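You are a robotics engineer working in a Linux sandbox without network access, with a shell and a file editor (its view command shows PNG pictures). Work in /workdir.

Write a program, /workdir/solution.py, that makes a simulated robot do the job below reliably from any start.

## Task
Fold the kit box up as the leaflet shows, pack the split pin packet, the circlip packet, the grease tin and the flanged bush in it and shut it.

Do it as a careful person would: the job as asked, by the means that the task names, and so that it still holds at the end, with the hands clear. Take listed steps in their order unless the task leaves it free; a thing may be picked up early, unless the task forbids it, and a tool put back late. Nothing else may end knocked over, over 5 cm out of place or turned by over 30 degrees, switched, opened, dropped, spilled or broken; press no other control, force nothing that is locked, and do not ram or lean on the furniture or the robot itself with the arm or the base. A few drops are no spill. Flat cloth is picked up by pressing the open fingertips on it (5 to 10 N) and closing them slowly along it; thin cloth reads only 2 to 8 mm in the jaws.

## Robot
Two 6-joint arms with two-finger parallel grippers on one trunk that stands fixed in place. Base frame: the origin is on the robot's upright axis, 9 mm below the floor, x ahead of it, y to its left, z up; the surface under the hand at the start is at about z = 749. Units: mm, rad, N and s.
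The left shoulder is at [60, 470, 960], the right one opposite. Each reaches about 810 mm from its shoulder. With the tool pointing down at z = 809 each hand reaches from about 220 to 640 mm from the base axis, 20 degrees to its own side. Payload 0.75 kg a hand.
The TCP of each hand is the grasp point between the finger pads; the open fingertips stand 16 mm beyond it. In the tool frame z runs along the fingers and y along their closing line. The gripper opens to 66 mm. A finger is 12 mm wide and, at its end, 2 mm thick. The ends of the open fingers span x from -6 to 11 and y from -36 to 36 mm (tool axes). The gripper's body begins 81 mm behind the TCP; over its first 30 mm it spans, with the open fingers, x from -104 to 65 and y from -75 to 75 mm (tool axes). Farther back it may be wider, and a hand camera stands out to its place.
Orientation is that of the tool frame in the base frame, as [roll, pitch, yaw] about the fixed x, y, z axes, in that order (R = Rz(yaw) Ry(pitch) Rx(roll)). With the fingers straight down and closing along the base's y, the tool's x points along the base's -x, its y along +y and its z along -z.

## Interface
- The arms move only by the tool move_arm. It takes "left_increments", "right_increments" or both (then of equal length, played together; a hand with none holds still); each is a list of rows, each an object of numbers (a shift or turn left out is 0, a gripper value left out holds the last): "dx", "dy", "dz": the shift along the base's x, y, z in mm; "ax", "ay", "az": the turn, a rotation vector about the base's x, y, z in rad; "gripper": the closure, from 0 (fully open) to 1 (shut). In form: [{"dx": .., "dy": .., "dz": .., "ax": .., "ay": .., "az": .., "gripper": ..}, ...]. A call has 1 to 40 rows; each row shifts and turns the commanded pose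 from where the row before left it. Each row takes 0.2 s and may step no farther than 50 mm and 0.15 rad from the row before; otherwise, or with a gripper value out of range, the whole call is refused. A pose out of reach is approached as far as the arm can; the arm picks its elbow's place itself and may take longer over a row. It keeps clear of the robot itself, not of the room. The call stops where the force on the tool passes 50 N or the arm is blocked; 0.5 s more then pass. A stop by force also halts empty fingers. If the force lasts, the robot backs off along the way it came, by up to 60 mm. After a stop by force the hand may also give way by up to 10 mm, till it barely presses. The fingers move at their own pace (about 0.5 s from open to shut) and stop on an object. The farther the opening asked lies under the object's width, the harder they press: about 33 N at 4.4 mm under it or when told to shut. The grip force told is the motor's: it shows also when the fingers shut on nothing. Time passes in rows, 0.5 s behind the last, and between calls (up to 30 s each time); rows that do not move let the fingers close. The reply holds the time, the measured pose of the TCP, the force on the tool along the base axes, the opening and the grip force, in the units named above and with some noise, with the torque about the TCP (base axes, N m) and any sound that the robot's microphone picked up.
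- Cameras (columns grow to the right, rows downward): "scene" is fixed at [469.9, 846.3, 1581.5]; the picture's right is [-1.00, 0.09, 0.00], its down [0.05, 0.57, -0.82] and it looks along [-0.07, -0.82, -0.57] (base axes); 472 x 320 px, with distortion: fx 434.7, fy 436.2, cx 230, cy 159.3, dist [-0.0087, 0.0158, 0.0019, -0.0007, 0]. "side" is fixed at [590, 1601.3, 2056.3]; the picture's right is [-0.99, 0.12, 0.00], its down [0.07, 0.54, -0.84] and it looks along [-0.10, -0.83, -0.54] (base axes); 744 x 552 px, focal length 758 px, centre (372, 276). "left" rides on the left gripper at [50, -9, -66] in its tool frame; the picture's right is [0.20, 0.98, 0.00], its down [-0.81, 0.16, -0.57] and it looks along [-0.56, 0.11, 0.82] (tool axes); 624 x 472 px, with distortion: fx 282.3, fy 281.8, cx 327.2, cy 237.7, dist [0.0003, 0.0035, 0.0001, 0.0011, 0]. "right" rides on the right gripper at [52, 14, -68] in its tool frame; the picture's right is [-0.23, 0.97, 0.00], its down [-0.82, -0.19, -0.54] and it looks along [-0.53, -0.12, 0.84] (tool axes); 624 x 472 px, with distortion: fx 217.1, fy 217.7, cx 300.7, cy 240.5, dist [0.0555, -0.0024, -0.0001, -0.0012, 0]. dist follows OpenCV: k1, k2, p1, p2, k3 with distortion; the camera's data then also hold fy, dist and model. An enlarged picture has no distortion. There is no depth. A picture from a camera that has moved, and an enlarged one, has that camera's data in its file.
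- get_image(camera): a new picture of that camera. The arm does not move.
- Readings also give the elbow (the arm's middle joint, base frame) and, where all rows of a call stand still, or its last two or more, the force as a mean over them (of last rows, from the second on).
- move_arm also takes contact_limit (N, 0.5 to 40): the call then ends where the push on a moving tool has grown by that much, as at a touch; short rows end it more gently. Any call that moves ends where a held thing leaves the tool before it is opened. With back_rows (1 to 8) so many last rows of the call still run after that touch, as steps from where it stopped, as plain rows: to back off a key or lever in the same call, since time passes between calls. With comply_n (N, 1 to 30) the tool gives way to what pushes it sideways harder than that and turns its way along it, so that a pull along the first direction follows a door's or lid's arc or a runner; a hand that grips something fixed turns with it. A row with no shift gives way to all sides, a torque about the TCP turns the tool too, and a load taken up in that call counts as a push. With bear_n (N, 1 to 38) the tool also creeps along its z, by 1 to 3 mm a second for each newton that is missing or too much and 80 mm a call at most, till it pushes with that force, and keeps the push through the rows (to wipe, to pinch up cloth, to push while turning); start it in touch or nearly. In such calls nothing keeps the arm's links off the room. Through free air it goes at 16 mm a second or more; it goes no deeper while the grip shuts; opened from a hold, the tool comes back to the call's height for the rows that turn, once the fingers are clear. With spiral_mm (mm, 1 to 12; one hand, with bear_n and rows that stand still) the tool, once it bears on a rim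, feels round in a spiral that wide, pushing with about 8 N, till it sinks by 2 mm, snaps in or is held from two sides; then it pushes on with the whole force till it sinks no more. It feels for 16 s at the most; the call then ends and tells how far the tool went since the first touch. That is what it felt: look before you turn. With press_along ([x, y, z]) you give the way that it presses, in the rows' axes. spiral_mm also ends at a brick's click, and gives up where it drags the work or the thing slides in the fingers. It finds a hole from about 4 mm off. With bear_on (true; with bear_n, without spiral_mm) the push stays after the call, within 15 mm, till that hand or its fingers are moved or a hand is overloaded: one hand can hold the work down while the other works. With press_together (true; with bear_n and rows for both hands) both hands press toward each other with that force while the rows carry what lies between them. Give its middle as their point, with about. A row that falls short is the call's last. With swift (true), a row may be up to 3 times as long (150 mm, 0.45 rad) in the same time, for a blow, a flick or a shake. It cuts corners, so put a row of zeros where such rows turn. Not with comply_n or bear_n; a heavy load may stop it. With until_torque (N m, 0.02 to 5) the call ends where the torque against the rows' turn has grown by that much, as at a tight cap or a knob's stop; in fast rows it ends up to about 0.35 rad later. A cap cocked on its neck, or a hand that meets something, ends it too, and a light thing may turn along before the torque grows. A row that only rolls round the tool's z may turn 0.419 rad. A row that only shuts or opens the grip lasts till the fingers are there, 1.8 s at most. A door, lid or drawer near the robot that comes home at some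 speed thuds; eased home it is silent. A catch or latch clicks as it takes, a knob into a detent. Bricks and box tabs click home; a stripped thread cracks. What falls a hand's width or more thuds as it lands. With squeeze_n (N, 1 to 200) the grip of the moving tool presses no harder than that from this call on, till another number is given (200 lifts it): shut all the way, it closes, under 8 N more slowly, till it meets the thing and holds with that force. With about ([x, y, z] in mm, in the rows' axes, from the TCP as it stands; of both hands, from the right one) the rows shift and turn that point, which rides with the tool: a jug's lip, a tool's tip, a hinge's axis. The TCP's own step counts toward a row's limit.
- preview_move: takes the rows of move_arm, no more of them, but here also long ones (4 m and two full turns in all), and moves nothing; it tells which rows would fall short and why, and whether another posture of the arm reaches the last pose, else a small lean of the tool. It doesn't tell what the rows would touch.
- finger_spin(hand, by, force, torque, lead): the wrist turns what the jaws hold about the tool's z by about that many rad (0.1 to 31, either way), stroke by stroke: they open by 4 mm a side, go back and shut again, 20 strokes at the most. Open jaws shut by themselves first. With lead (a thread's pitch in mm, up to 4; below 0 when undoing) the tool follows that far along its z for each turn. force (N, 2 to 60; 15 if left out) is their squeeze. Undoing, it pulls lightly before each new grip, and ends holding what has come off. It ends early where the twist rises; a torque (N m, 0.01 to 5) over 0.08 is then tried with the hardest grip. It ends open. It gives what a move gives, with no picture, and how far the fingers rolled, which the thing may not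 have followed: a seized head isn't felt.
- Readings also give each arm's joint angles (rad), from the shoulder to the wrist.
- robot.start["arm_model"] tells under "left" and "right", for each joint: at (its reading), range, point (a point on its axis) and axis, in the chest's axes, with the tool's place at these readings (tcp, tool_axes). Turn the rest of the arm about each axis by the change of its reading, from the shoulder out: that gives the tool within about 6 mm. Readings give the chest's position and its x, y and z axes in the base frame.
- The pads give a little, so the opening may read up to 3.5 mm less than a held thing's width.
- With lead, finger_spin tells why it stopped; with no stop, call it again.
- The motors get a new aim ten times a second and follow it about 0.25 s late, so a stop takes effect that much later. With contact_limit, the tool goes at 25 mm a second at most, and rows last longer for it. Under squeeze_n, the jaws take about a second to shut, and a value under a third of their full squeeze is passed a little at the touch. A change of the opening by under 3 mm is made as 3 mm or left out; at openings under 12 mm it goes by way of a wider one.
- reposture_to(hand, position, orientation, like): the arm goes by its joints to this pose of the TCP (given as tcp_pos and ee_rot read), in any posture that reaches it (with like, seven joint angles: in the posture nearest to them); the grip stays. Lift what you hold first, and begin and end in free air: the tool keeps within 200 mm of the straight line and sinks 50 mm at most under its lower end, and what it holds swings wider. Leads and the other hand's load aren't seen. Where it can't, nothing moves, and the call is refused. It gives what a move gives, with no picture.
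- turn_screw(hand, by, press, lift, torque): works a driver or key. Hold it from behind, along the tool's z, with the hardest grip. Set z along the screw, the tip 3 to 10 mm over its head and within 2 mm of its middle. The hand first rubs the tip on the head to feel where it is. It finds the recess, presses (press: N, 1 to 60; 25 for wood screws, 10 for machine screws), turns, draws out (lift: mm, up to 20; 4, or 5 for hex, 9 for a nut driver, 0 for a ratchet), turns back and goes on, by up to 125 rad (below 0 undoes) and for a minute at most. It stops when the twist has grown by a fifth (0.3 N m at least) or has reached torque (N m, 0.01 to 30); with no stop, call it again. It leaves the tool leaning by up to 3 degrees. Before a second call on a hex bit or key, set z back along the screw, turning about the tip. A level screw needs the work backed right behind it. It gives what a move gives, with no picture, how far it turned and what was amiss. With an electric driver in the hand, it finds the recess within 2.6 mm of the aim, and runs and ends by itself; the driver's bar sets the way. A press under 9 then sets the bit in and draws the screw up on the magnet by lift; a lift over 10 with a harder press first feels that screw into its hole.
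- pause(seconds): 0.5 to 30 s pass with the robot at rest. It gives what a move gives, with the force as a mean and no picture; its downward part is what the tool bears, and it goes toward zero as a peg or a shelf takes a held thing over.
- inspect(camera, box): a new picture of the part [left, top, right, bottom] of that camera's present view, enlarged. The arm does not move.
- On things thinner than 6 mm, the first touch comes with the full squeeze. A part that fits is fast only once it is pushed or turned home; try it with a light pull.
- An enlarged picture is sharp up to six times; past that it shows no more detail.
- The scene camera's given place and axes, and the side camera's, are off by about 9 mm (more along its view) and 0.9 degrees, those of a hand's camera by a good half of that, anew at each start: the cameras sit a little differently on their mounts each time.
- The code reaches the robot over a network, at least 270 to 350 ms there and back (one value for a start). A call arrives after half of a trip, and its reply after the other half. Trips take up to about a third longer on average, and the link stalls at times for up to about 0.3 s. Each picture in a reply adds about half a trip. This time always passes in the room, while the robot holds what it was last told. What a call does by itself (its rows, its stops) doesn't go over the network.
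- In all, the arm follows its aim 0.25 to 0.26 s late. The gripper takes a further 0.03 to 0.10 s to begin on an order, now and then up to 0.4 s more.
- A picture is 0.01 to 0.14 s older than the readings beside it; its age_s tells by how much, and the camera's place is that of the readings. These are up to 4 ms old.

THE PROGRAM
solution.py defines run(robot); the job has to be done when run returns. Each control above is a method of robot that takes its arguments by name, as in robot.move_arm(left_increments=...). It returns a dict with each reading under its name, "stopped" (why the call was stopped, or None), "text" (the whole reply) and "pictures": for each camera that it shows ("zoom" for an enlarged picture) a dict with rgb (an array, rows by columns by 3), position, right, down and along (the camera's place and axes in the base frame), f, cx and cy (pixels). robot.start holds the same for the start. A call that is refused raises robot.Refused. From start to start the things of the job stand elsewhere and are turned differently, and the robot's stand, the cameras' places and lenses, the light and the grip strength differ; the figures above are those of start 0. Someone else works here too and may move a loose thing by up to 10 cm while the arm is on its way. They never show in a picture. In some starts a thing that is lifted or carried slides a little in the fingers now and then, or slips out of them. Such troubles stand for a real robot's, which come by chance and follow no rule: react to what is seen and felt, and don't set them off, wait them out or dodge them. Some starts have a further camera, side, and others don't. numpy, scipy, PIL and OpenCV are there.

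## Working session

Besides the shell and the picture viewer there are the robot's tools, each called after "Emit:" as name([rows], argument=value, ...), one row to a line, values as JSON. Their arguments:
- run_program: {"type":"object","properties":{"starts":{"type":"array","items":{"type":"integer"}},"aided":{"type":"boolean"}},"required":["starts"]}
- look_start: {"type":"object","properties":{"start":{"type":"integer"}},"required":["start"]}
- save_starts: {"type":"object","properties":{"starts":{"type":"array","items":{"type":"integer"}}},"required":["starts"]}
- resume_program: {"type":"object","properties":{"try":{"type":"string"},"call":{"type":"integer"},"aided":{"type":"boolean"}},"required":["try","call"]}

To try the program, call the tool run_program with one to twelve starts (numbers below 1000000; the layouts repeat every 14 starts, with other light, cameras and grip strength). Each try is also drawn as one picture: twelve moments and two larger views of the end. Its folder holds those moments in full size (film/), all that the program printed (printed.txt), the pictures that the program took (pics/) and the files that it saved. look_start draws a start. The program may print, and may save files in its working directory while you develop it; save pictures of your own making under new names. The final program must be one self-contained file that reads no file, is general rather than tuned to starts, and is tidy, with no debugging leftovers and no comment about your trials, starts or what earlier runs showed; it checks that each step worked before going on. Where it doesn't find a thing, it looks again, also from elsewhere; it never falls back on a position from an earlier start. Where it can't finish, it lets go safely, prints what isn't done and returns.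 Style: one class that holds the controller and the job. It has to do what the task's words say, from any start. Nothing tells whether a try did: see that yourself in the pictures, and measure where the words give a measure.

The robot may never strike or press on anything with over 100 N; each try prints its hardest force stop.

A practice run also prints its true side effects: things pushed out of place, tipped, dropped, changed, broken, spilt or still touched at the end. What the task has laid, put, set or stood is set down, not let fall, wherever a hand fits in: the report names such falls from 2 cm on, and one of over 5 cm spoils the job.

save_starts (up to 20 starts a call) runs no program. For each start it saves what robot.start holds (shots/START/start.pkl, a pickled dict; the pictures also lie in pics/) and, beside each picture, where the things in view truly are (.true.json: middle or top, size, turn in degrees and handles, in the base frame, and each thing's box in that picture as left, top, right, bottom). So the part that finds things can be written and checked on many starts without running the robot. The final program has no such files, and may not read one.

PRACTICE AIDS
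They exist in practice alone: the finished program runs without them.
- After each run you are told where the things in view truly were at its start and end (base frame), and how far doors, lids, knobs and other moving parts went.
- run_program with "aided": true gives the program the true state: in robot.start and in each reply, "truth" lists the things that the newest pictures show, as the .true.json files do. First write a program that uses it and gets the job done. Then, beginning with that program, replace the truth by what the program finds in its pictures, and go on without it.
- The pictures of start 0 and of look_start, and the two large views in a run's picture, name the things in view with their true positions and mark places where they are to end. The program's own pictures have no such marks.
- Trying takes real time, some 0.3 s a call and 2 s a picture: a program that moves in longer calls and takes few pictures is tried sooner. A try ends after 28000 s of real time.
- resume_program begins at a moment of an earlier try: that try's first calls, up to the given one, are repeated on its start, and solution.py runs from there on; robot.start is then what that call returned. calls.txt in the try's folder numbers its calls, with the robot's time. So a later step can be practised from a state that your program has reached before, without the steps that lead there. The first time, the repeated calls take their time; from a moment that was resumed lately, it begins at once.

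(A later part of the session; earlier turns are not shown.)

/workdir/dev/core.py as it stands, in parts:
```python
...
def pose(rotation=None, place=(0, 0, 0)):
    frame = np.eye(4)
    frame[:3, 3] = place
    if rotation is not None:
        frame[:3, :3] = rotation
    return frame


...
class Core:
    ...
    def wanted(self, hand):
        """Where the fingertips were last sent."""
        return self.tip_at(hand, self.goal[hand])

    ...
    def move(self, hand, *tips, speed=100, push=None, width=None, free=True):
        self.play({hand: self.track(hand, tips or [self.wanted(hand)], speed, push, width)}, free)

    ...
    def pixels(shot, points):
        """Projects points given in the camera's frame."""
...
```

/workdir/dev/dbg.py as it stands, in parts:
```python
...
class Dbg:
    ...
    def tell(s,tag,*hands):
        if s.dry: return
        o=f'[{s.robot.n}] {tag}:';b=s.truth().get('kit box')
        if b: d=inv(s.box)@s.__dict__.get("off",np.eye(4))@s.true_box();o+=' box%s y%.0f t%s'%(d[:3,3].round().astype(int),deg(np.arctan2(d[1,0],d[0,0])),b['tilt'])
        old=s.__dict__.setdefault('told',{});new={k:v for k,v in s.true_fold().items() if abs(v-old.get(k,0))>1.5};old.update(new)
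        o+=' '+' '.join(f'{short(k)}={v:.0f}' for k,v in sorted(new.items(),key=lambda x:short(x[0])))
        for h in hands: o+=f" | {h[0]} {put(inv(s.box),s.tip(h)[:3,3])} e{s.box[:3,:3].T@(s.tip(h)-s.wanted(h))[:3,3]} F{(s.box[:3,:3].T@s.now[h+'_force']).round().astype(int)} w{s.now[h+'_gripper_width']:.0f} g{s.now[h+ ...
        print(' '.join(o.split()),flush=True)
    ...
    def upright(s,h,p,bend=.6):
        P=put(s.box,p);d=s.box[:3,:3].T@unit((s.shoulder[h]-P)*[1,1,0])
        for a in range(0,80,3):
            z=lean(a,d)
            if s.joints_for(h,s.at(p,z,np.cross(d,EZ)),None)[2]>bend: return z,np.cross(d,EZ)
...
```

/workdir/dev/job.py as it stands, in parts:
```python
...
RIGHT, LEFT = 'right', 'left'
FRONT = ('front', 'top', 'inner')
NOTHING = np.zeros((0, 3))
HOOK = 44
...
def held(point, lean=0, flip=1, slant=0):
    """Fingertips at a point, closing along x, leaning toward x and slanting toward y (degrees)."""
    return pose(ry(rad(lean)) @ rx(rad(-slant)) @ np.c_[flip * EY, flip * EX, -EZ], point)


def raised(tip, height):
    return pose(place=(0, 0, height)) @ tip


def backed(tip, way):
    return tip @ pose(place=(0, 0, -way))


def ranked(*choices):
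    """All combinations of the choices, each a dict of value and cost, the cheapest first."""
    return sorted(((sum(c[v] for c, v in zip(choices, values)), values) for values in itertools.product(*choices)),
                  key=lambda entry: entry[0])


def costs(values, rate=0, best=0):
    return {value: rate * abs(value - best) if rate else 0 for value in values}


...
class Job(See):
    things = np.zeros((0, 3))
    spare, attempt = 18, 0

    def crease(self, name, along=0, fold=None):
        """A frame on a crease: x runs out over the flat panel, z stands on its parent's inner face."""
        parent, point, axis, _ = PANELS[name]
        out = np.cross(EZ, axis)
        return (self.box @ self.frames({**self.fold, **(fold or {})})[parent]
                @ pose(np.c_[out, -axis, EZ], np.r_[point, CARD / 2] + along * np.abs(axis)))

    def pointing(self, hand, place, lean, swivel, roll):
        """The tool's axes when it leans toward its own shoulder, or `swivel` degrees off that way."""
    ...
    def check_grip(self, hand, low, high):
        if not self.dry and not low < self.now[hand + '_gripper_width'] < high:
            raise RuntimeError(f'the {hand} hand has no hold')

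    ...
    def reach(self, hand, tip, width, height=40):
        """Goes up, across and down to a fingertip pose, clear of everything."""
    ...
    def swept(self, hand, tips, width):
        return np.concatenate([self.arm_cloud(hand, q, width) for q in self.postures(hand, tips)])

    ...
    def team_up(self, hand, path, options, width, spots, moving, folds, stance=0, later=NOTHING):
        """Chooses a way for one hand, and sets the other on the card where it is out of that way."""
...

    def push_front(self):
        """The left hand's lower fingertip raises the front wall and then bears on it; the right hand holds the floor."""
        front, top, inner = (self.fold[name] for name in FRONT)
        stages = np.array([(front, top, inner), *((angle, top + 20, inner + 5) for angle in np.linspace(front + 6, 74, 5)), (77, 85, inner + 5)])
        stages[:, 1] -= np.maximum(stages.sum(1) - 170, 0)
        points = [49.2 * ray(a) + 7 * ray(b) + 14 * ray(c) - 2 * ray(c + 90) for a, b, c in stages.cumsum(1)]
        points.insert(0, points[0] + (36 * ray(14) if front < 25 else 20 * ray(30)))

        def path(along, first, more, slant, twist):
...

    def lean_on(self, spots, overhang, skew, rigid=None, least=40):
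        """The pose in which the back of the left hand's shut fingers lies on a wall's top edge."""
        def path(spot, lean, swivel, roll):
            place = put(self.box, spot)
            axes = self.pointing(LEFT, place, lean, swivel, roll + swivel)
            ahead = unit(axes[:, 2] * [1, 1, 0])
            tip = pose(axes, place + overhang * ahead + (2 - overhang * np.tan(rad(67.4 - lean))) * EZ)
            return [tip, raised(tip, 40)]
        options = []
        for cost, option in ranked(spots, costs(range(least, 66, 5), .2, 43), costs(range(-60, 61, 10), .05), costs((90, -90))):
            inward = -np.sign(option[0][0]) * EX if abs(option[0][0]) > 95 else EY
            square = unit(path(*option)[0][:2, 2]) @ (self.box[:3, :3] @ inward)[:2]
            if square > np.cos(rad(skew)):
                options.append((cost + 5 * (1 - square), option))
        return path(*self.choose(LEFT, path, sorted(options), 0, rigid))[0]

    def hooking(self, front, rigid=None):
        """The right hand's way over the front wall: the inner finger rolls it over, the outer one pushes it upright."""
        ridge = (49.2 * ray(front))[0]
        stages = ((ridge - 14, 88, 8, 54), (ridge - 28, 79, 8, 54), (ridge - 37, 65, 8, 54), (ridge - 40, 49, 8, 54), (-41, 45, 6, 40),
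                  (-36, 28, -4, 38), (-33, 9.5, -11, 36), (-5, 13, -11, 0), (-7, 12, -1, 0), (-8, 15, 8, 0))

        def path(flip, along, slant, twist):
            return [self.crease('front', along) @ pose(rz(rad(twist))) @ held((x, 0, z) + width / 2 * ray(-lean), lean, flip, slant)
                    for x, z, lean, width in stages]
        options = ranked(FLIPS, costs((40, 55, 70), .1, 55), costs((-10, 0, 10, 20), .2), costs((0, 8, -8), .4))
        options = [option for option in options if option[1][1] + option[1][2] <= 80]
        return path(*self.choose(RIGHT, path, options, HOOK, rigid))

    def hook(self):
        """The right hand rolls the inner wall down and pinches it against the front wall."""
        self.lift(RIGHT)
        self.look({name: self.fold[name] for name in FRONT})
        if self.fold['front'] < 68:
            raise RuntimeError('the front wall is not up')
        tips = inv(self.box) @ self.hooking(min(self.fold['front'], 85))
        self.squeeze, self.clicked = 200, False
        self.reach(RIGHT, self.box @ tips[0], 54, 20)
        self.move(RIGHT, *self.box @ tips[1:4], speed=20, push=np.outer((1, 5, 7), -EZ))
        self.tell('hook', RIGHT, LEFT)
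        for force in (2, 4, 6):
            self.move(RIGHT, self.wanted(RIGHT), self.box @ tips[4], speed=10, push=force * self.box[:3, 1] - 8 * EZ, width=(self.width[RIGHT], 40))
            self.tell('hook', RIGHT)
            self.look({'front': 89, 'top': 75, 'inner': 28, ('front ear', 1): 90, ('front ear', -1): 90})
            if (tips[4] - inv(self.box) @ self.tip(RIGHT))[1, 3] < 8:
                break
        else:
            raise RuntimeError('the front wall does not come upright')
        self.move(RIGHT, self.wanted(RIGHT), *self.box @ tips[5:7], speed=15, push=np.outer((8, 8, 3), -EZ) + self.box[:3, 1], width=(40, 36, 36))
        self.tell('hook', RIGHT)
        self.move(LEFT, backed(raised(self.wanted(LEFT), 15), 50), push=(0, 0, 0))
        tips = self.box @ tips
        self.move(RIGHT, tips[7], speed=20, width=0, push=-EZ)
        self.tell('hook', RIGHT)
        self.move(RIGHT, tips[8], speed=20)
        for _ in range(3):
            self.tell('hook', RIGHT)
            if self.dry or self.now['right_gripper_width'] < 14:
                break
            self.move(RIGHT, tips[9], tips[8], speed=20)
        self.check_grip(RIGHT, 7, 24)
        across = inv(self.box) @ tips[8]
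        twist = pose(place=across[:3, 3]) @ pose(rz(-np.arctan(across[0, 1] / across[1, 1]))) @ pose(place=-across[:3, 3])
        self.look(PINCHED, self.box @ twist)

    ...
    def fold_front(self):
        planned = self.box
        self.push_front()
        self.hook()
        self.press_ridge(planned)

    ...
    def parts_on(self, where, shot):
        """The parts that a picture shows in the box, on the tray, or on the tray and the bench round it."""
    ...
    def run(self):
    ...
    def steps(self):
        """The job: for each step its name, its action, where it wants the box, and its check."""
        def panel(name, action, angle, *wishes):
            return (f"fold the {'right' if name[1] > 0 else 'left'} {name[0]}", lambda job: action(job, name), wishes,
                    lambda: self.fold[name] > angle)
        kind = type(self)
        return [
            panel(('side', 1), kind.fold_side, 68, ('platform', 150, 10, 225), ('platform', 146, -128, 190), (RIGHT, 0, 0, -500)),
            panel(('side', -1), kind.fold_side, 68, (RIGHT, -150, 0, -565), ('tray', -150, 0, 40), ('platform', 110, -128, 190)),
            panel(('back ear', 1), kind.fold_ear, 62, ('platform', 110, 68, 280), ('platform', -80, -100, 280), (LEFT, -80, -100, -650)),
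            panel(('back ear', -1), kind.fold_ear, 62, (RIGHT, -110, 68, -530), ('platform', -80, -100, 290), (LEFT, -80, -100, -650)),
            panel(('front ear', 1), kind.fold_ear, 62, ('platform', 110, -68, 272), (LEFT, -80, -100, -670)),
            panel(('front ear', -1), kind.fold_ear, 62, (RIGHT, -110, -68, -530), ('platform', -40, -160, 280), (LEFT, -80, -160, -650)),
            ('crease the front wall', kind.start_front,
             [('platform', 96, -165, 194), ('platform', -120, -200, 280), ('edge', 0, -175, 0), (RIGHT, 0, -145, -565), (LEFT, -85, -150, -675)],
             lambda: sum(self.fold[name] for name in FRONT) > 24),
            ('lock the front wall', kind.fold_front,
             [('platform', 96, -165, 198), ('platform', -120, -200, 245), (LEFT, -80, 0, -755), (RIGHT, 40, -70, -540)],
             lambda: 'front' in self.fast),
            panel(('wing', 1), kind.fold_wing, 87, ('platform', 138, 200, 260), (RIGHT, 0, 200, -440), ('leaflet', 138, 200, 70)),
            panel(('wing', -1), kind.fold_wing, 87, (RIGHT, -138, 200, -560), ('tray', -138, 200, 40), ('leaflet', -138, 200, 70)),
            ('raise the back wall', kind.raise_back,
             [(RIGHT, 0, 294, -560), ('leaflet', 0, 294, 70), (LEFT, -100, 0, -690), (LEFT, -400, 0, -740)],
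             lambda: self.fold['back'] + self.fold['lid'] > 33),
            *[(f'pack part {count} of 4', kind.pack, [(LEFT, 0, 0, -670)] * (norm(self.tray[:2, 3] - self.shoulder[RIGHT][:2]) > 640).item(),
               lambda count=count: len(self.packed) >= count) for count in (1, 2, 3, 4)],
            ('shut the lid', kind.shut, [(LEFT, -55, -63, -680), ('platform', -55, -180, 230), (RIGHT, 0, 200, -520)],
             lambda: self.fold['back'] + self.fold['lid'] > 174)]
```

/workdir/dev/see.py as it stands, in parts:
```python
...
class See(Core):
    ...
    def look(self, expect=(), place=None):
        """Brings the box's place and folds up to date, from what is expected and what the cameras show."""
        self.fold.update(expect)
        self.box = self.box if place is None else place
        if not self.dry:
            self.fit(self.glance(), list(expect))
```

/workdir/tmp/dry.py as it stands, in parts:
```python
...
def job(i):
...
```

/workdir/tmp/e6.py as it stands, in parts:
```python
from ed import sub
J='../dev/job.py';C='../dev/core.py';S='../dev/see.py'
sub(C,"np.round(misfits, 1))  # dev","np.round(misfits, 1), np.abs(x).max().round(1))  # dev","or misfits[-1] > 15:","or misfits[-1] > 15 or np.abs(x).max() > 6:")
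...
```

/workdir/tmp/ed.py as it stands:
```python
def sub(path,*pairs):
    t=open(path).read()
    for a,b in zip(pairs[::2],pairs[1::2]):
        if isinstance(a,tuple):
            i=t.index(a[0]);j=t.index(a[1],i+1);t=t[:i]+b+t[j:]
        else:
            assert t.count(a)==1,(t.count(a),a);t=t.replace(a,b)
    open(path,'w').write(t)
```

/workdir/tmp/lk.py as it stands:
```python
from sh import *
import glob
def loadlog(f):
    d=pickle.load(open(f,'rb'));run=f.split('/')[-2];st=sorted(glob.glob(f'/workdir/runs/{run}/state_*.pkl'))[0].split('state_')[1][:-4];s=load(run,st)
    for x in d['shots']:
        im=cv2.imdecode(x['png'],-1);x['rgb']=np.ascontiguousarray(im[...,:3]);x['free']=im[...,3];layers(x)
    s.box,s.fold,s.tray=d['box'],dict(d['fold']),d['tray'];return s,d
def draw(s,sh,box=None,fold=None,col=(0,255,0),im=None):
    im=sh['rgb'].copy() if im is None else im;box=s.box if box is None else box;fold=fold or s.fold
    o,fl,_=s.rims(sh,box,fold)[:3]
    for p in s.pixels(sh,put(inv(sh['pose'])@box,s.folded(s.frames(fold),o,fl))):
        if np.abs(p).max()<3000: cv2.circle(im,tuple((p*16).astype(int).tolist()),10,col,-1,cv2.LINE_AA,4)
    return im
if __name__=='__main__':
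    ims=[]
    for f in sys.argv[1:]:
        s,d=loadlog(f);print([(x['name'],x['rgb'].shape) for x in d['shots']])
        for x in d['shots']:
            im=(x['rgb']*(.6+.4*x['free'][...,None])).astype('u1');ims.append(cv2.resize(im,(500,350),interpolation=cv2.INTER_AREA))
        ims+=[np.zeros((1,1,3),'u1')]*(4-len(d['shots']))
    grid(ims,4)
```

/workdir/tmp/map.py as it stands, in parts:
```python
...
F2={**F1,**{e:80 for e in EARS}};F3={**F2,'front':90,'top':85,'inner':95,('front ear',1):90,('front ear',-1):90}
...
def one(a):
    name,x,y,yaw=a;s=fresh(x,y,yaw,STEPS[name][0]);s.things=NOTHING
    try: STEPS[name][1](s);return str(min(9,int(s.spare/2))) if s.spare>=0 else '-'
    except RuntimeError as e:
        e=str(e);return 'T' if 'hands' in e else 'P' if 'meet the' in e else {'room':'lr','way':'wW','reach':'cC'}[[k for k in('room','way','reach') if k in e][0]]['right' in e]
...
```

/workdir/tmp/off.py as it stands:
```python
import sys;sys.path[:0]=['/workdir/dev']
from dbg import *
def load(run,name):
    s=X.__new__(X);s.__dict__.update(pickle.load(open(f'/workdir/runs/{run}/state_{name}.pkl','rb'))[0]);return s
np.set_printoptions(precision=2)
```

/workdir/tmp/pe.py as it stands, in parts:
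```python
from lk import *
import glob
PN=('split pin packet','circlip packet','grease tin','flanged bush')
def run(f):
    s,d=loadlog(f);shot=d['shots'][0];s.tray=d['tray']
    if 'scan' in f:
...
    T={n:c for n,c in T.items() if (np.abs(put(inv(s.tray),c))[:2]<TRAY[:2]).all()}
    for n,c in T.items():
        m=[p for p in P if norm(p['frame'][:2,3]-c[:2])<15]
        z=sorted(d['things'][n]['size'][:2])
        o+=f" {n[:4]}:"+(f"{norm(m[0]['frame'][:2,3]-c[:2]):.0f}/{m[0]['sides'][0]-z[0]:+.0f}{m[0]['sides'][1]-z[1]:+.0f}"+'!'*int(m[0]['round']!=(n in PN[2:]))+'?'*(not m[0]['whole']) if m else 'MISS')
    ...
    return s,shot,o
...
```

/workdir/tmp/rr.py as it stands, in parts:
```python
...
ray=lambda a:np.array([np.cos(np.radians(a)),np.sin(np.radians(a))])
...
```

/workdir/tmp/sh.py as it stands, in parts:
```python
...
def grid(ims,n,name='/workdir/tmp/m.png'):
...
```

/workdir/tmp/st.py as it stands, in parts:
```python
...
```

```bash
cd /workdir && cp -r dev tmp/dev_082
python - <<'E'
import sys;sys.path.insert(0,'tmp')
from ed import sub
sub('dev/job.py',("    def push_front(self):","    def lean_on("),'''    def push_front(self, stages, pushes, options, before=(), later=NOTHING):
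        """The left hand's lower fingertip drives the front wall through some shapes; the right hand holds the floor."""
        radius = 12 if self.curl[1] < 40 else 3
        points = [49.2 * ray(a) + 7 * ray(b) + radius * ray(c) - 2.5 * ray(c + 90) for a, b, c in np.cumsum(stages, 1)]
        points = [points[0] + step for step in before] + points

        def path(along, first, more, slant, twist):
            leans = np.interp([point[0] for point in points], (points[-1][0], points[0][0]), (first + more, first))
            tips = [self.crease('front', along) @ pose(rz(rad(twist)), point) @ held(-OPEN / 2 * ray(-lean), lean, 1, slant)
                    for point, lean in zip(points, leans)]
            return [raised(tips[0], 50), *tips]
        spots = {(x, y): abs(x + 20) / 40 + y / 5 for x in (-50, -20, 20, 50) for y in (10, 25, 40)}
        folds = [dict(zip(FRONT, stage)) for stage in stages[::2]]
        tips = path(*self.team_up(LEFT, path, options, OPEN, spots, FRONT, folds, OPEN, [NOTHING] * len(points) + [later]))[1:]
        self.reach(LEFT, tips[0], OPEN)
        return tips, [force * self.crease('front')[:3, :3] @ ray(angle) for force, angle in pushes]

    def raise_front(self):
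        front, top, inner = (self.fold[name] for name in FRONT)
        stages = [(front, top, inner), *((angle, top + 20, inner + 3) for angle in np.linspace(front + 6, 66, 5))]
        options = ranked(costs((-85, -60), .1, -85), costs(range(30, 56, 5), .2, 40), costs((0, 10, 20), .1),
                         costs(range(-30, 21, 10), .1), costs((0, -15, -30), .1))
        tips, pushes = self.push_front(stages, zip((0, 2, 4, 4, 4, 4), (135, 140, 155, 170, 185, 200)),
                                       [option for option in options if sum(option[1][1:3]) <= 60], [38 * ray(14)])
        self.move(LEFT, *tips[1:], speed=28, push=pushes)
        self.tell('front', LEFT, RIGHT)
        self.move(LEFT, *tips[-2:2:-1], speed=40, push=(0, 0, 0), free=False)
        self.move(LEFT, backed(self.wanted(LEFT), 40))
        self.look({'front': 38, 'top': 36, 'inner': 2})

    def stand_front(self):
        """Lays the wall's top level on the ears, which draws the sides in, and then drives the wall up against the sides."""
        top, inner = self.curl
        stages = [(20, top, inner), (40, top, inner), (55, top + 10, inner + 2), (68, top / 2 + 39, inner + 3), (78, top / 4 + 58, inner + 4),
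                  (81, 80, inner + 6), (82, 90, inner + 7), (94, 82, inner + 7)]
        options = ranked(costs((-85, -60), .1, -85), costs(range(30, 56, 5), .2, 35), costs((0, 10), .1),
                         costs(range(-20, 21, 10), .15), costs((0, -10, -20), .15))
        hook = self.hooking(self.swept(LEFT, [self.crease('front', -85) @ pose(rz(-.3)) @ held((-40, 0, 76), 50, 1, -10)], OPEN))
        tips, pushes = self.push_front(stages, zip((0, 2.5, 5.5, 10, 14, 17, 17), (170, 190, 220, 250, 262, 265, 252)),
                                       [option for option in options if sum(option[1][1:3]) <= 55], later=self.swept(RIGHT, hook[:5:2], HOOK))
        self.move(LEFT, *tips[1:5], speed=30, push=pushes[:4])
        self.tell('front', LEFT, RIGHT)
        self.move(LEFT, *tips[5:7], speed=8, push=pushes[4:6])
        self.tell('front', LEFT, RIGHT)
        self.move(LEFT, tips[7], speed=10, push=pushes[6])
        self.tell('front', LEFT, RIGHT)
        self.move(LEFT, self.tip(LEFT), speed=10, push=2 * self.box[:3, 1] - 15 * EZ)
        self.tell('front', LEFT, RIGHT)

''',
("    def hooking(self","        def path(flip, along, slant, twist)"),'''    def hooking(self, rigid=None):
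        """The right hand's way over the front wall: the inner finger rolls it over, the outer one keeps it upright."""
        stages = ((-37, 72, 8, 56), (-39, 49, 8, 56), (-41, 45, 6, 40), (-36, 28, -4, 38), (-33, 9.5, -11, 36),
                  (-5, 13, -11, 0), (-7, 12, -1, 0), (-8, 15, 8, 0))

''',
("        self.look({name: self.fold[name] for name in FRONT})","        for force in (2, 4, 6):"),'''        self.look({'front': 90, 'top': 85, 'inner': self.curl[1] + 7, ('side', 1): 89, ('side', -1): 89})
        self.tell('front', LEFT)
        self.curl = 52, max(self.curl[1], 8)
        if self.fold['front'] < 68:
            raise RuntimeError('the front wall is not up')
        tips = inv(self.box) @ self.hooking()
        self.squeeze, self.clicked = 200, False
        self.reach(RIGHT, self.box @ tips[0], 56, 30)
        self.move(RIGHT, self.box @ tips[1], speed=20, push=-6 * EZ)
        self.tell('hook', RIGHT, LEFT)
''',
"self.wanted(RIGHT), self.box @ tips[4], speed=10","self.wanted(RIGHT), self.box @ tips[2], speed=10",
"if (tips[4] - inv","if (tips[2] - inv",
"*self.box @ tips[5:7], speed=15","*self.box @ tips[3:5], speed=15",
("        self.move(LEFT, backed(raised(self.wanted(LEFT), 15), 50), push=(0, 0, 0))","        twist = pose(place=across"),'''        self.move(LEFT, raised(self.tip(LEFT), 8), speed=8, push=(0, 0, 0), free=False)
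        self.move(LEFT, backed(raised(self.wanted(LEFT), 10), 50))
        tips, self.curl = self.box @ tips, (47, 60)
        self.move(RIGHT, tips[5], speed=20, width=0, push=-EZ)
        self.tell('hook', RIGHT)
        self.move(RIGHT, tips[6], speed=20)
        for _ in range(3):
            self.tell('hook', RIGHT)
            if self.dry or self.now['right_gripper_width'] < 14:
                break
            self.move(RIGHT, tips[7], tips[6], speed=20)
        self.check_grip(RIGHT, 7, 24)
        across = inv(self.box) @ tips[6]
''',
"        self.push_front()\n","        self.stand_front()\n",
"    spare, attempt = 18, 0\n","    spare, attempt = 18, 0\n    curl = 36, 2                                       # the angles at which the front wall's upper two creases rest\n",
("            ('lock the front wall', kind.fold_front,","            panel(('wing', 1)"),'''            ('raise the front wall', kind.raise_front, [('platform', 96, -165, 198), ('platform', -120, -200, 245), (LEFT, -80, -20, -755)],
             lambda: self.fold['front'] > 24),
            ('lock the front wall', kind.fold_front, [('platform', 100, -125, 215), (LEFT, -80, 0, -730), (RIGHT, 40, -70, -520)],
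             lambda: 'front' in self.fast),
''')
E
cat tmp/dry.py; cat tmp/map2.py
```

```text
from map import *
LAY=pickle.load(open('/workdir/tmp/layouts.pkl','rb'))
f=lambda P:'(%d,%d,%d)'%(*P[:2,3],round(deg(heading(P))))
def setup(i):
    l=LAY[i];s=fresh(0,0,0,{});s.box,s.tray,s.leaflet=l['box'],l['tray'],l['leaflet']
    yaw=np.angle(sum(np.exp(1j*heading(x)) for x in(s.box,s.tray,s.leaflet)))
    s.edge=pose(rz(yaw),put(s.box,(0,-178,0)));s.map_things();s.packed={}
    s.parts=sorted([dict(frame=pose(rz(rad(w+90)),(*c[:2],s.box[2,3]+3.5)),sides=np.sort(z[:2]),round=k>1,where='tray') for k,(c,w,z) in enumerate(l['parts'])],key=lambda p:(not p['round'],-p['sides'][1]));return s
FROM=int(os.environ.get('FROM',0));TO=int(os.environ.get('TO',99))
def job(i):
    s=setup(i);t=time.time();o=f'{i} {f(s.box)}:';steps=s.steps()
    if FROM: s.fold.update({6:F2,7:{**F2,'top':38,'inner':2},8:F3,11:{**F3,('wing',1):102,('wing',-1):102,'back':38,'lid':6,'flap':45},15:{**F3,('wing',1):102,('wing',-1):102,'back':float(os.environ.get('BACK',38)),'lid':float(os.environ.get('LID',6)),'flap':45}}[FROM])
    for k,st in list(enumerate(steps))[FROM:TO]:
        target=s.best_place(steps[k:]);tag=''.join(w[0] for w in st[0].replace('fold the ','').replace(' the','').split())
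        try:
            if s.apart(target,s.box)>=12:
                o+=' ->%s%s'%(f(target),'[%d]'%(len(s.tried)-1))+('!%d'%c if (c:=max(s.crowding(np.array([blend(s.box,target,a) for a in(.25,.5,.75,1)]),0)))>0 else '');s.relocate(target)
            s.spare=18;st[1](s);o+=' %s%d'%(tag[:3].rstrip('1234'),s.spare)
            if tag[0]=='p':
                h,a,b,w,_,k=s.ferry(s.parts[0],HANDS);o+=h[0];p=s.parts.pop(0);s.packed[k]=dict(p,frame=pose(place=(*put(inv(s.box),b[:3,3])[:2],3)));s.map_things()
        except RuntimeError as e: o+=f' {tag} FAIL {e}';break
    return o+' %ds'%(time.time()-t)
if __name__=='__main__':
    with Pool(2) as p:
        for o in p.imap(job,[int(a) for a in sys.argv[1:]] or range(14)): print(o,flush=True)
from map import *
XS=range(434,325,-12);YS=range(-116,-321,-24);YAWS=range(-105,-176,-10)
def one(a):
    name,x,y,yaw=a;s=fresh(x,y,yaw,STEPS[name][0]);s.things=NOTHING
    try: STEPS[name][1](s);return s.spare
    except RuntimeError as e: return -99
if __name__=='__main__':
    with Pool(2) as p:
        for name in sys.argv[1:]:
            t=time.time();r=np.array(p.map(one,[(name,x,y,w) for x in XS for w in YAWS for y in YS],4)).reshape(len(XS),len(YAWS),-1);np.save(f'map_{name}.npy',r)
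            print(name,list(YAWS),YS,round(time.time()-t),'s')
            for x,row in zip(XS,r): print(' ',x,' '.join(''.join('.' if v<-9 else '-' if v<0 else str(min(9,int(v/2))) for v in c) for c in row),flush=True)
```

```bash
cd /workdir/tmp && grep -n "STEPS\|^F[0-9]" map.py | cut -c1-400
```

```text
11:F1={('side',1):80,('side',-1):80};EARS=[(e,k) for e in('back ear','front ear') for k in(1,-1)]
12:F2={**F1,**{e:80 for e in EARS}};F3={**F2,'front':90,'top':85,'inner':95,('front ear',1):90,('front ear',-1):90}
13:F4={**F3,('wing',1):97,('wing',-1):97};F5={**F4,'back':38,'lid':5,'flap':46}
15:STEPS=dict(
23:    name,x,y,yaw=a;s=fresh(x,y,yaw,STEPS[name][0]);s.things=NOTHING
24:    try: STEPS[name][1](s);return str(min(9,int(s.spare/2))) if s.spare>=0 else '-'
30:        for name in sys.argv[1:] or STEPS:
```

```bash
cd /workdir/tmp && sed -n 15,21p map.py | cut -c1-300; python - <<'E'
from ed import sub
sub('map.py',"def one(a):","STEPS.update(rise=({**F2,'top':33,'inner':2},X.raise_front),lock=({**F2,'front':38,'top':36,'inner':2},X.fold_front))\ndef one(a):")
sub('dry.py',"8:F3,11:","8:{**F2,'front':38,'top':36,'inner':2},9:F3,12:","15:{","16:{")
E
timeout 560 python map2.py rise lock
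```

```text
STEPS=dict(
 Rs=({},lambda s:s.fold_side(('side',1))),Ls=({('side',1):80},lambda s:s.fold_side(('side',-1))),
 **{short(e):(F1,lambda s,e=e:s.fold_ear(e)) for e in EARS},
 start=(F2,lambda s:s.start_front()),
 lock=({**F2,'top':32,'inner':4},lambda s:s.fold_front()),
 Rw=(F3,lambda s:s.fold_wing(('wing',1))),Lw=(F3,lambda s:s.fold_wing(('wing',-1))),
 back=(F4,lambda s:s.raise_back()),shut=(F5,lambda s:s.shut()))
rise [-105, -115, -125, -135, -145, -155, -165, -175] range(-116, -321, -24) 366 s
  434 777675532 776677542 777776431 877766530 88886441. 88874420. 7775431.. 775431...
  422 777775542 777666643 777677442 877776431 88887542- 88886430. 8776431.. 776442-..
  410 776554442 777777653 677577642 777777531 888885430 88887431. 8777541-. 7775421..
  398 776445542 777777653 677757643 877777642 888887531 88887542. 88776430. 7766431..
  386 333333332 677777743 666666654 877776653 888887642 888776420 88776431. 7766542..
  374 ......... 111111111 000000000 333333333 888777542 888776531 88866542. 77754420.
  362 ......... ......... ......... ......... 333333333 888866531 888865420 87765430.
  350 ......... ......... ......... ......... ......... 555555542 888876431 87775531.
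  338 ......... ......... ......... ......... ......... --------- 888886531 88776532-
  326 ......... ......... ......... ......... ......... ......... 444444442 887775420
```

```bash
cd /workdir/tmp && sed -i 's/XS=range(434,325,-12)/XS=range(410,265,-24)/' map2.py && (timeout 550 python map2.py lock)
```

```text
lock [-105, -115, -125, -135, -145, -155, -165, -175] range(-116, -321, -24) 406 s
  410 4444443.. 44444331. 44434320. 4334330.. 332332... 44331-... 3232..... 3300.....
  386 44445442. 444433330 44443321. 33333320. 333333... 43332-... 43220.... 2320.....
  362 -0222222. --0001231 ......... --------. 220----.. 442220... 443220... 322-.....
  338 ......... ......... ......... ......... ......... 333100... 444310... 4321-....
  314 ......... ......... ......... ......... ......... ......... 111110... 443200...
  290 ......... ......... ......... ......... ......... ......... ......... -----....
  266 ......... ......... ......... ......... ......... ......... ......... .........
```

```bash
cd /workdir/tmp && cat why.py; python why.py lock 386 -164 -135 | tail -12; python why.py lock 338 -188 -145 | tail -5;  python why.py lock 338 -260 -155 | tail -5
```

```text
from map import *
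a=sys.argv[1:]
for k in range(0,len(a),4):
    s=fresh(*map(float,a[k+1:k+4]),STEPS[a[k]][0]);s.loud=True;print(*a[k:k+4])
    try: STEPS[a[k]][1](s)
    except RuntimeError as e:
        import traceback;print('   ',e,[(x.name,x.lineno) for x in traceback.extract_tb(e.__traceback__)][2:])
lock 386 -164 -135
   choose r (1, 70, 10, 0) thing 9
   choose l (-85, 35, 0, -10, -10) thing 8
   choose r ((20, 10), 15, 90, 180) thing 13
   choose r (1, 70, 10, 0) thing 6
   choose l ((-70, -63.5, 54), 45, -30, 90)  18
lock 338 -188 -145
   choose r (-1, 40, 0, -8) limits -3
    the card would meet the platform [('stand_front', 464), ('push_front', 439), ('team_up', 341), ('mind_platform', 105)]
lock 338 -260 -155
   {'thing': 23, 'limits': 22, 'platform': 21}
    the right hand has no room [('stand_front', 463), ('hooking', 501), ('choose', 140)]
```

```bash
cd /workdir/tmp && python - <<'E'
from ed import sub
sub('../dev/job.py',"for stage in stages[::2]]\n        tips = path(*self.team_up(LEFT","for stage in stages[1::2]]\n        tips = path(*self.team_up(LEFT",
"[('platform', 100, -125, 215), (LEFT, -80, 0, -730), (RIGHT, 40, -70, -520)]","[('platform', 110, -140, 190), ('platform', -120, -200, 220), (LEFT, -80, 0, -735), (RIGHT, 40, -70, -540)]")
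E
FROM=6 TO=9 timeout 570 python dry.py 11 7 13 3 12 9 5 1
```

```text
11 (343,-208,-101): ->(350,-272,-160)[4] cfw3 rfw8 ->(338,-200,-160)[2] lfw6 46s
7 (355,-266,-106): ->(374,-308,-145)[5] cfw3 ->(374,-272,-140)[1] rfw8 ->(374,-236,-110)[1] lfw8 43s
13 (362,-285,-101): ->(374,-308,-140)[4] cfw3 ->(386,-260,-115)[2] rfw6 lfw7 49s
3 (308,-150,-95): ->(374,-200,-145)[3] cfw4 rfw13 ->(362,-128,-150)[1] lfw8 28s
12 (314,-124,-106): ->(362,-164,-150)[3] cfw5 rfw14 ->(350,-92,-155)[1] lfw9 21s
9 (357,-153,-129): ->(362,-152,-155)[1] cfw9 rfw14 lfw4 7s
5 (402,-77,-121): cfw4 rfw12 lfw10 9s
1 (300,-205,-140): ->(362,-236,-150)[2] cfw5 rfw13 ->(338,-212,-155)[4] lfw7 47s
```

```bash
cd /workdir && python tmp/st.py 082 11,12,13,14 '.' 177 | grep -v "look 0\.[0-9]*: *$" | cut -c1-190 | head -90
```

```text
== 177
choose l (10, 0) 18
scan 0.72 [(array([529, 132]), array([50, 52]), True, 'tray'), (array([475, 75]), array([37, 38]), True, 'tray'), (array([614, 54]), array([46, 75]), False, 'tray'), (array([536, -3]), array
choose l (0, 0, 0, 15) 18
choose l ((1, 0), 180, 0, 15) limits 6
{'limits': 1428}
part [529 132] [50 50] True
choose l (0, 0, 0, 15) 18
choose l ((1, 0), 180, 0, 15) limits 6
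[794] grip:  | l [-315 -112 6 ] e[0 -2 -2] F[0 0 0] w0 g19
pack part 1 of 4: the part is not in the fingers
choose r (0, 0) 18
[814] review:  Rbe=85
choose l (10, 60) 18
scan 0.75 [(array([530, 76]), array([50, 52]), True, 'tray'), (array([476, 74]), array([39, 39]), True, 'tray'), (array([616, 56]), array([45, 75]), False, 'tray'), (array([537, -1]), array(
choose l (210, 0, 0, -20) card 15
choose l ((0, 0), 0, 0, -35) limits 8
choose r (270, 0, 0, -40) card -1
choose r ((0, 0), -15, 0, -25) 18
part [529 77] [51 51] True
choose l (210, 0, 0, -20) card 15
choose l ((0, 0), 0, 0, -35) limits 8
[829] grip:  | l [-285 -64 7] e[0 0 -2] F[0 -2 3] w48 g11
[841] laid:  | l [0 30 12] e[0 -2 -4] F[-1 -4 2] w48 g11
seen [0 29 3 ] [49 50]
choose l (300, 0, 0, -10) limits 18
choose l ((1, 0), 0, 0, -15) limits 6
choose r (180, 0, 0, 40) limits 9
choose r ((1, 0), 0, 0, 30) card 14
part [479 76] [38 38] True
choose l (300, 0, 0, -10) limits 18
choose l ((1, 0), 0, 0, -15) limits 6
[854] grip:  | l [-243 -92 7] e[0 -1 -1] F[2 -2 8] w39 g10
slip stop 3
pack part 2 of 4: the part is not in the fingers
choose r (0, 0) 18
[883] review: 
choose l (10, 60) 18
scan 0.75 [(array([477, 76]), array([38, 39]), True, 'tray'), (array([616, 56]), array([45, 75]), False, 'tray'), (array([537, 0]), array([50, 57]), False, 'tray')]
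choose l (210, 0, 0, -10) limits 18
choose l ((1, 0), 0, 0, -15) limits 6
choose r (90, 0, 0, 40) limits 9
choose r ((1, 0), 0, 0, 30) card 14
part [479 77] [38 38] True
choose l (30, 0, 0, 15) 18
choose l ((1, 0), 180, 0, 20) card 7
[907] grip:  | l [-244 -92 7] e[0 0 -2] F[0 -2 3] w39 g10
[919] laid:  | l [0 -24 9] e[0 -1 -1] F[-1 0 0] w39 g10
seen [-1 -25 3 ] [35 37 ]
choose l (0, -24, -15, -35) limits 3
choose l ((3, 0), -12, -15, -30) card 0
{'limits': 1190}
part [614 56] [45 74] True
choose l (0, -24, -15, -35) limits 3
choose l ((3, 0), -12, -15, -30) card 0
[937] grip:  | l [-346 1 19] e[0 2 2] F[1 -4 2] w47 g7
slip stop 9
pack part 3 of 4: the part is not in the fingers
choose r (0, 0) 18
[970] review: 
choose l (10, 60) 18
choose r (0, 60) 18
scan 0.75 [(array([537, -1]), array([50, 57]), False, 'tray'), (array([466, -78]), array([20, 68]), False, 'bench')]
move to [302 -140] -150 [3, (1, 4), (1, 4), (2, 4), (2, 4), (2, 1)]
choose r (('side', -1), 0, 1, 0) 18
[997] carried: box[-4 -5 0] y3 t0 | r [-105 -11 29] e[1 2 -1] F[3 1 -1] w2 g19
choose l (0, -24, -15, -35) limits 11
choose l ((3, 18), -12, -20, -30) card 0
choose r (180, 0, 0, 35) limits 9
choose r ((2, 0), 186, 0, 25) card 4
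part [537 2] [46 58] True
choose r (180, 0, 0, 35) limits 9
choose r ((2, 0), 186, 0, 20) card 4
[1011] grip:  | r [-277 -8 10] e[-2 -2 1] F[2 0 1] w44 g8
[1021] laid:  | r [-52 5 15] e[2 0 -1] F[-1 0 2] w44 g8
seen [-52 5 3 ] [47 50]
choose l (180, 24, 15, -30) limits -2
{'platform': 192, 'limits': 831, 'bench': 57}
choose r (180, 0, 0, 10) 18
choose r ((3, 0), 6, 0, 10) card 11
pack part 4 of 4: the part is not where it was
choose r (0, 0) 18
[1055] review: 
choose l (10, 60) 18
choose r (0, 60) 18
scan 0.76 [(array([466, -78]), array([20, 69]), False, 'bench')]
choose l (180, 24, 15, -35) limits -1
{'platform': 194, 'limits': 769, 'bench': 117}
choose r (180, 0, 0, 10) 18
choose r ((3, -9), 0, -5, 5) platform 14
```

```bash
cd /workdir && python tmp/st.py 082 14 'scan|pack|part' 177 | cut -c1-150; ls runs/082_start177/ | grep -E "log_(09|1).*(near|scan)"; cat tmp/pv.py
```

```text
== 177
pack part 4 of 4: the part is not where it was
scan 0.76 [(array([466, -78]), array([20, 69]), False, 'bench')]
pack part 4 of 4: the part is not where it was
scan 0.74 [(array([462, -90]), array([21, 79]), False, 'bench')]
pack part 4 of 4: the part is not where it was
scan 0.71 [(array([535, 250]), array([34, 37]), True, 'bench')]
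pack part 4 of 4: the part is not where it was
scan 0.75 [(array([839, 78]), array([36, 66]), True, 'bench')]
pack part 4 of 4: no hand can take the part to the box
scan 0.73 [(array([473, -77]), array([21, 51]), False, 'bench')]
pack part 4 of 4: the part is not where it was
FAILED pack part 4 of 4
log_0929_near.pkl
log_0979_scan.pkl
log_1005_near.pkl
log_1031_near.pkl
log_1064_scan.pkl
log_1079_near.pkl
log_1107_scan.pkl
log_1121_near.pkl
log_1157_scan.pkl
log_1187_near.pkl
log_1217_scan.pkl
log_1255_scan.pkl
log_1271_near.pkl
from pe import *
ims=[]
for a in sys.argv[1:]:
    f=glob.glob('../runs/'+a.replace(':','*/log_*').replace('@','_start')+'*.pkl')[0];s,shot,o=run(f);print(o)
    g=lattice([(-130,130)]*2+[(0,0)],2/3);n=int(len(g)**.5);g=g.reshape(n,n,3)
    sp=s.pixels(shot,put(inv(shot['pose'])@s.tray,g+8*EZ)).astype('f4')
    im=cv2.remap((shot['rgb']*(.6+.4*shot['free'][...,None])).astype('u1'),sp,None,cv2.INTER_CUBIC)
    m=cv2.resize(s.solid[110:371,110:371],(n,n),interpolation=0);cv2.drawContours(im,cv2.findContours(m,0,1)[0],-1,(255,0,255),1);ims.append(im)
grid(ims,3)
```

```bash
cd /workdir/tmp && cat pe.py; python - <<'E'
from pe import *
ims=[]
for n in('1031_near','1064_scan','1121_near','1157_scan'):
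    f=f'../runs/082_start177/log_{n}.pkl';s,shot,o=run(f)
    d=pickle.load(open(f,'rb'))
    print([(p['frame'][:2,3].round(),p['sides'].round()) for p in s.parts_on('bench',shot)],[(k,v['centre'],v['size'],v.get('yaw')) for k,v in d['things'].items() if 'split' in k])
    sp=s.pixels(shot,put(inv(shot['pose'])@s.tray,GRID+8*EZ)).astype('f4')
    im=cv2.remap((shot['rgb']*(.6+.4*shot['free'][...,None])).astype('u1'),sp,None,cv2.INTER_CUBIC)
    cv2.drawContours(im,cv2.findContours(s.solid,0,1)[0],-1,(255,0,255),1);ims.append(im)
grid(ims,2)
E
```

```text
from lk import *
import glob
PN=('split pin packet','circlip packet','grease tin','flanged bush')
def run(f):
    s,d=loadlog(f);shot=d['shots'][0];s.tray=d['tray']
    if 'scan' in f:
        t=s.find_tray([shot],s.tray,300);s.tray=s.tray if t is None else t
    P=s.parts_on(os.environ.get('W','tray'),shot);o='';T={n:put(d['off'],t['centre']) for n,t in d['things'].items() if n in PN}
    T={n:c for n,c in T.items() if (np.abs(put(inv(s.tray),c))[:2]<TRAY[:2]).all()}
    for n,c in T.items():
        m=[p for p in P if norm(p['frame'][:2,3]-c[:2])<15]
        z=sorted(d['things'][n]['size'][:2])
        o+=f" {n[:4]}:"+(f"{norm(m[0]['frame'][:2,3]-c[:2]):.0f}/{m[0]['sides'][0]-z[0]:+.0f}{m[0]['sides'][1]-z[1]:+.0f}"+'!'*int(m[0]['round']!=(n in PN[2:]))+'?'*(not m[0]['whole']) if m else 'MISS')
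    o+=' extra'*sum(all(norm(p['frame'][:2,3]-c[:2])>=15 for c in T.values()) for p in P)
    return s,shot,o
if __name__=='__main__':
    for f in sorted(glob.glob(sys.argv[1])): print(f.split('start')[1][:-4].replace('/log',''),run(f)[2])
[] [('split pin packet', [453.0, -65.0, 764.0], [71.0, 43.0, 18.0], -141.0)]
[(array([466., -78.]), array([20., 69.]))] [('split pin packet', [453.0, -65.0, 764.0], [71.0, 43.0, 18.0], -141.0)]
[] [('split pin packet', [453.0, -65.0, 764.0], [71.0, 43.0, 18.0], -141.0)]
[(array([535., 250.]), array([34., 37.]))] [('split pin packet', [453.0, -65.0, 764.0], [71.0, 43.0, 18.0], -141.0)]
```

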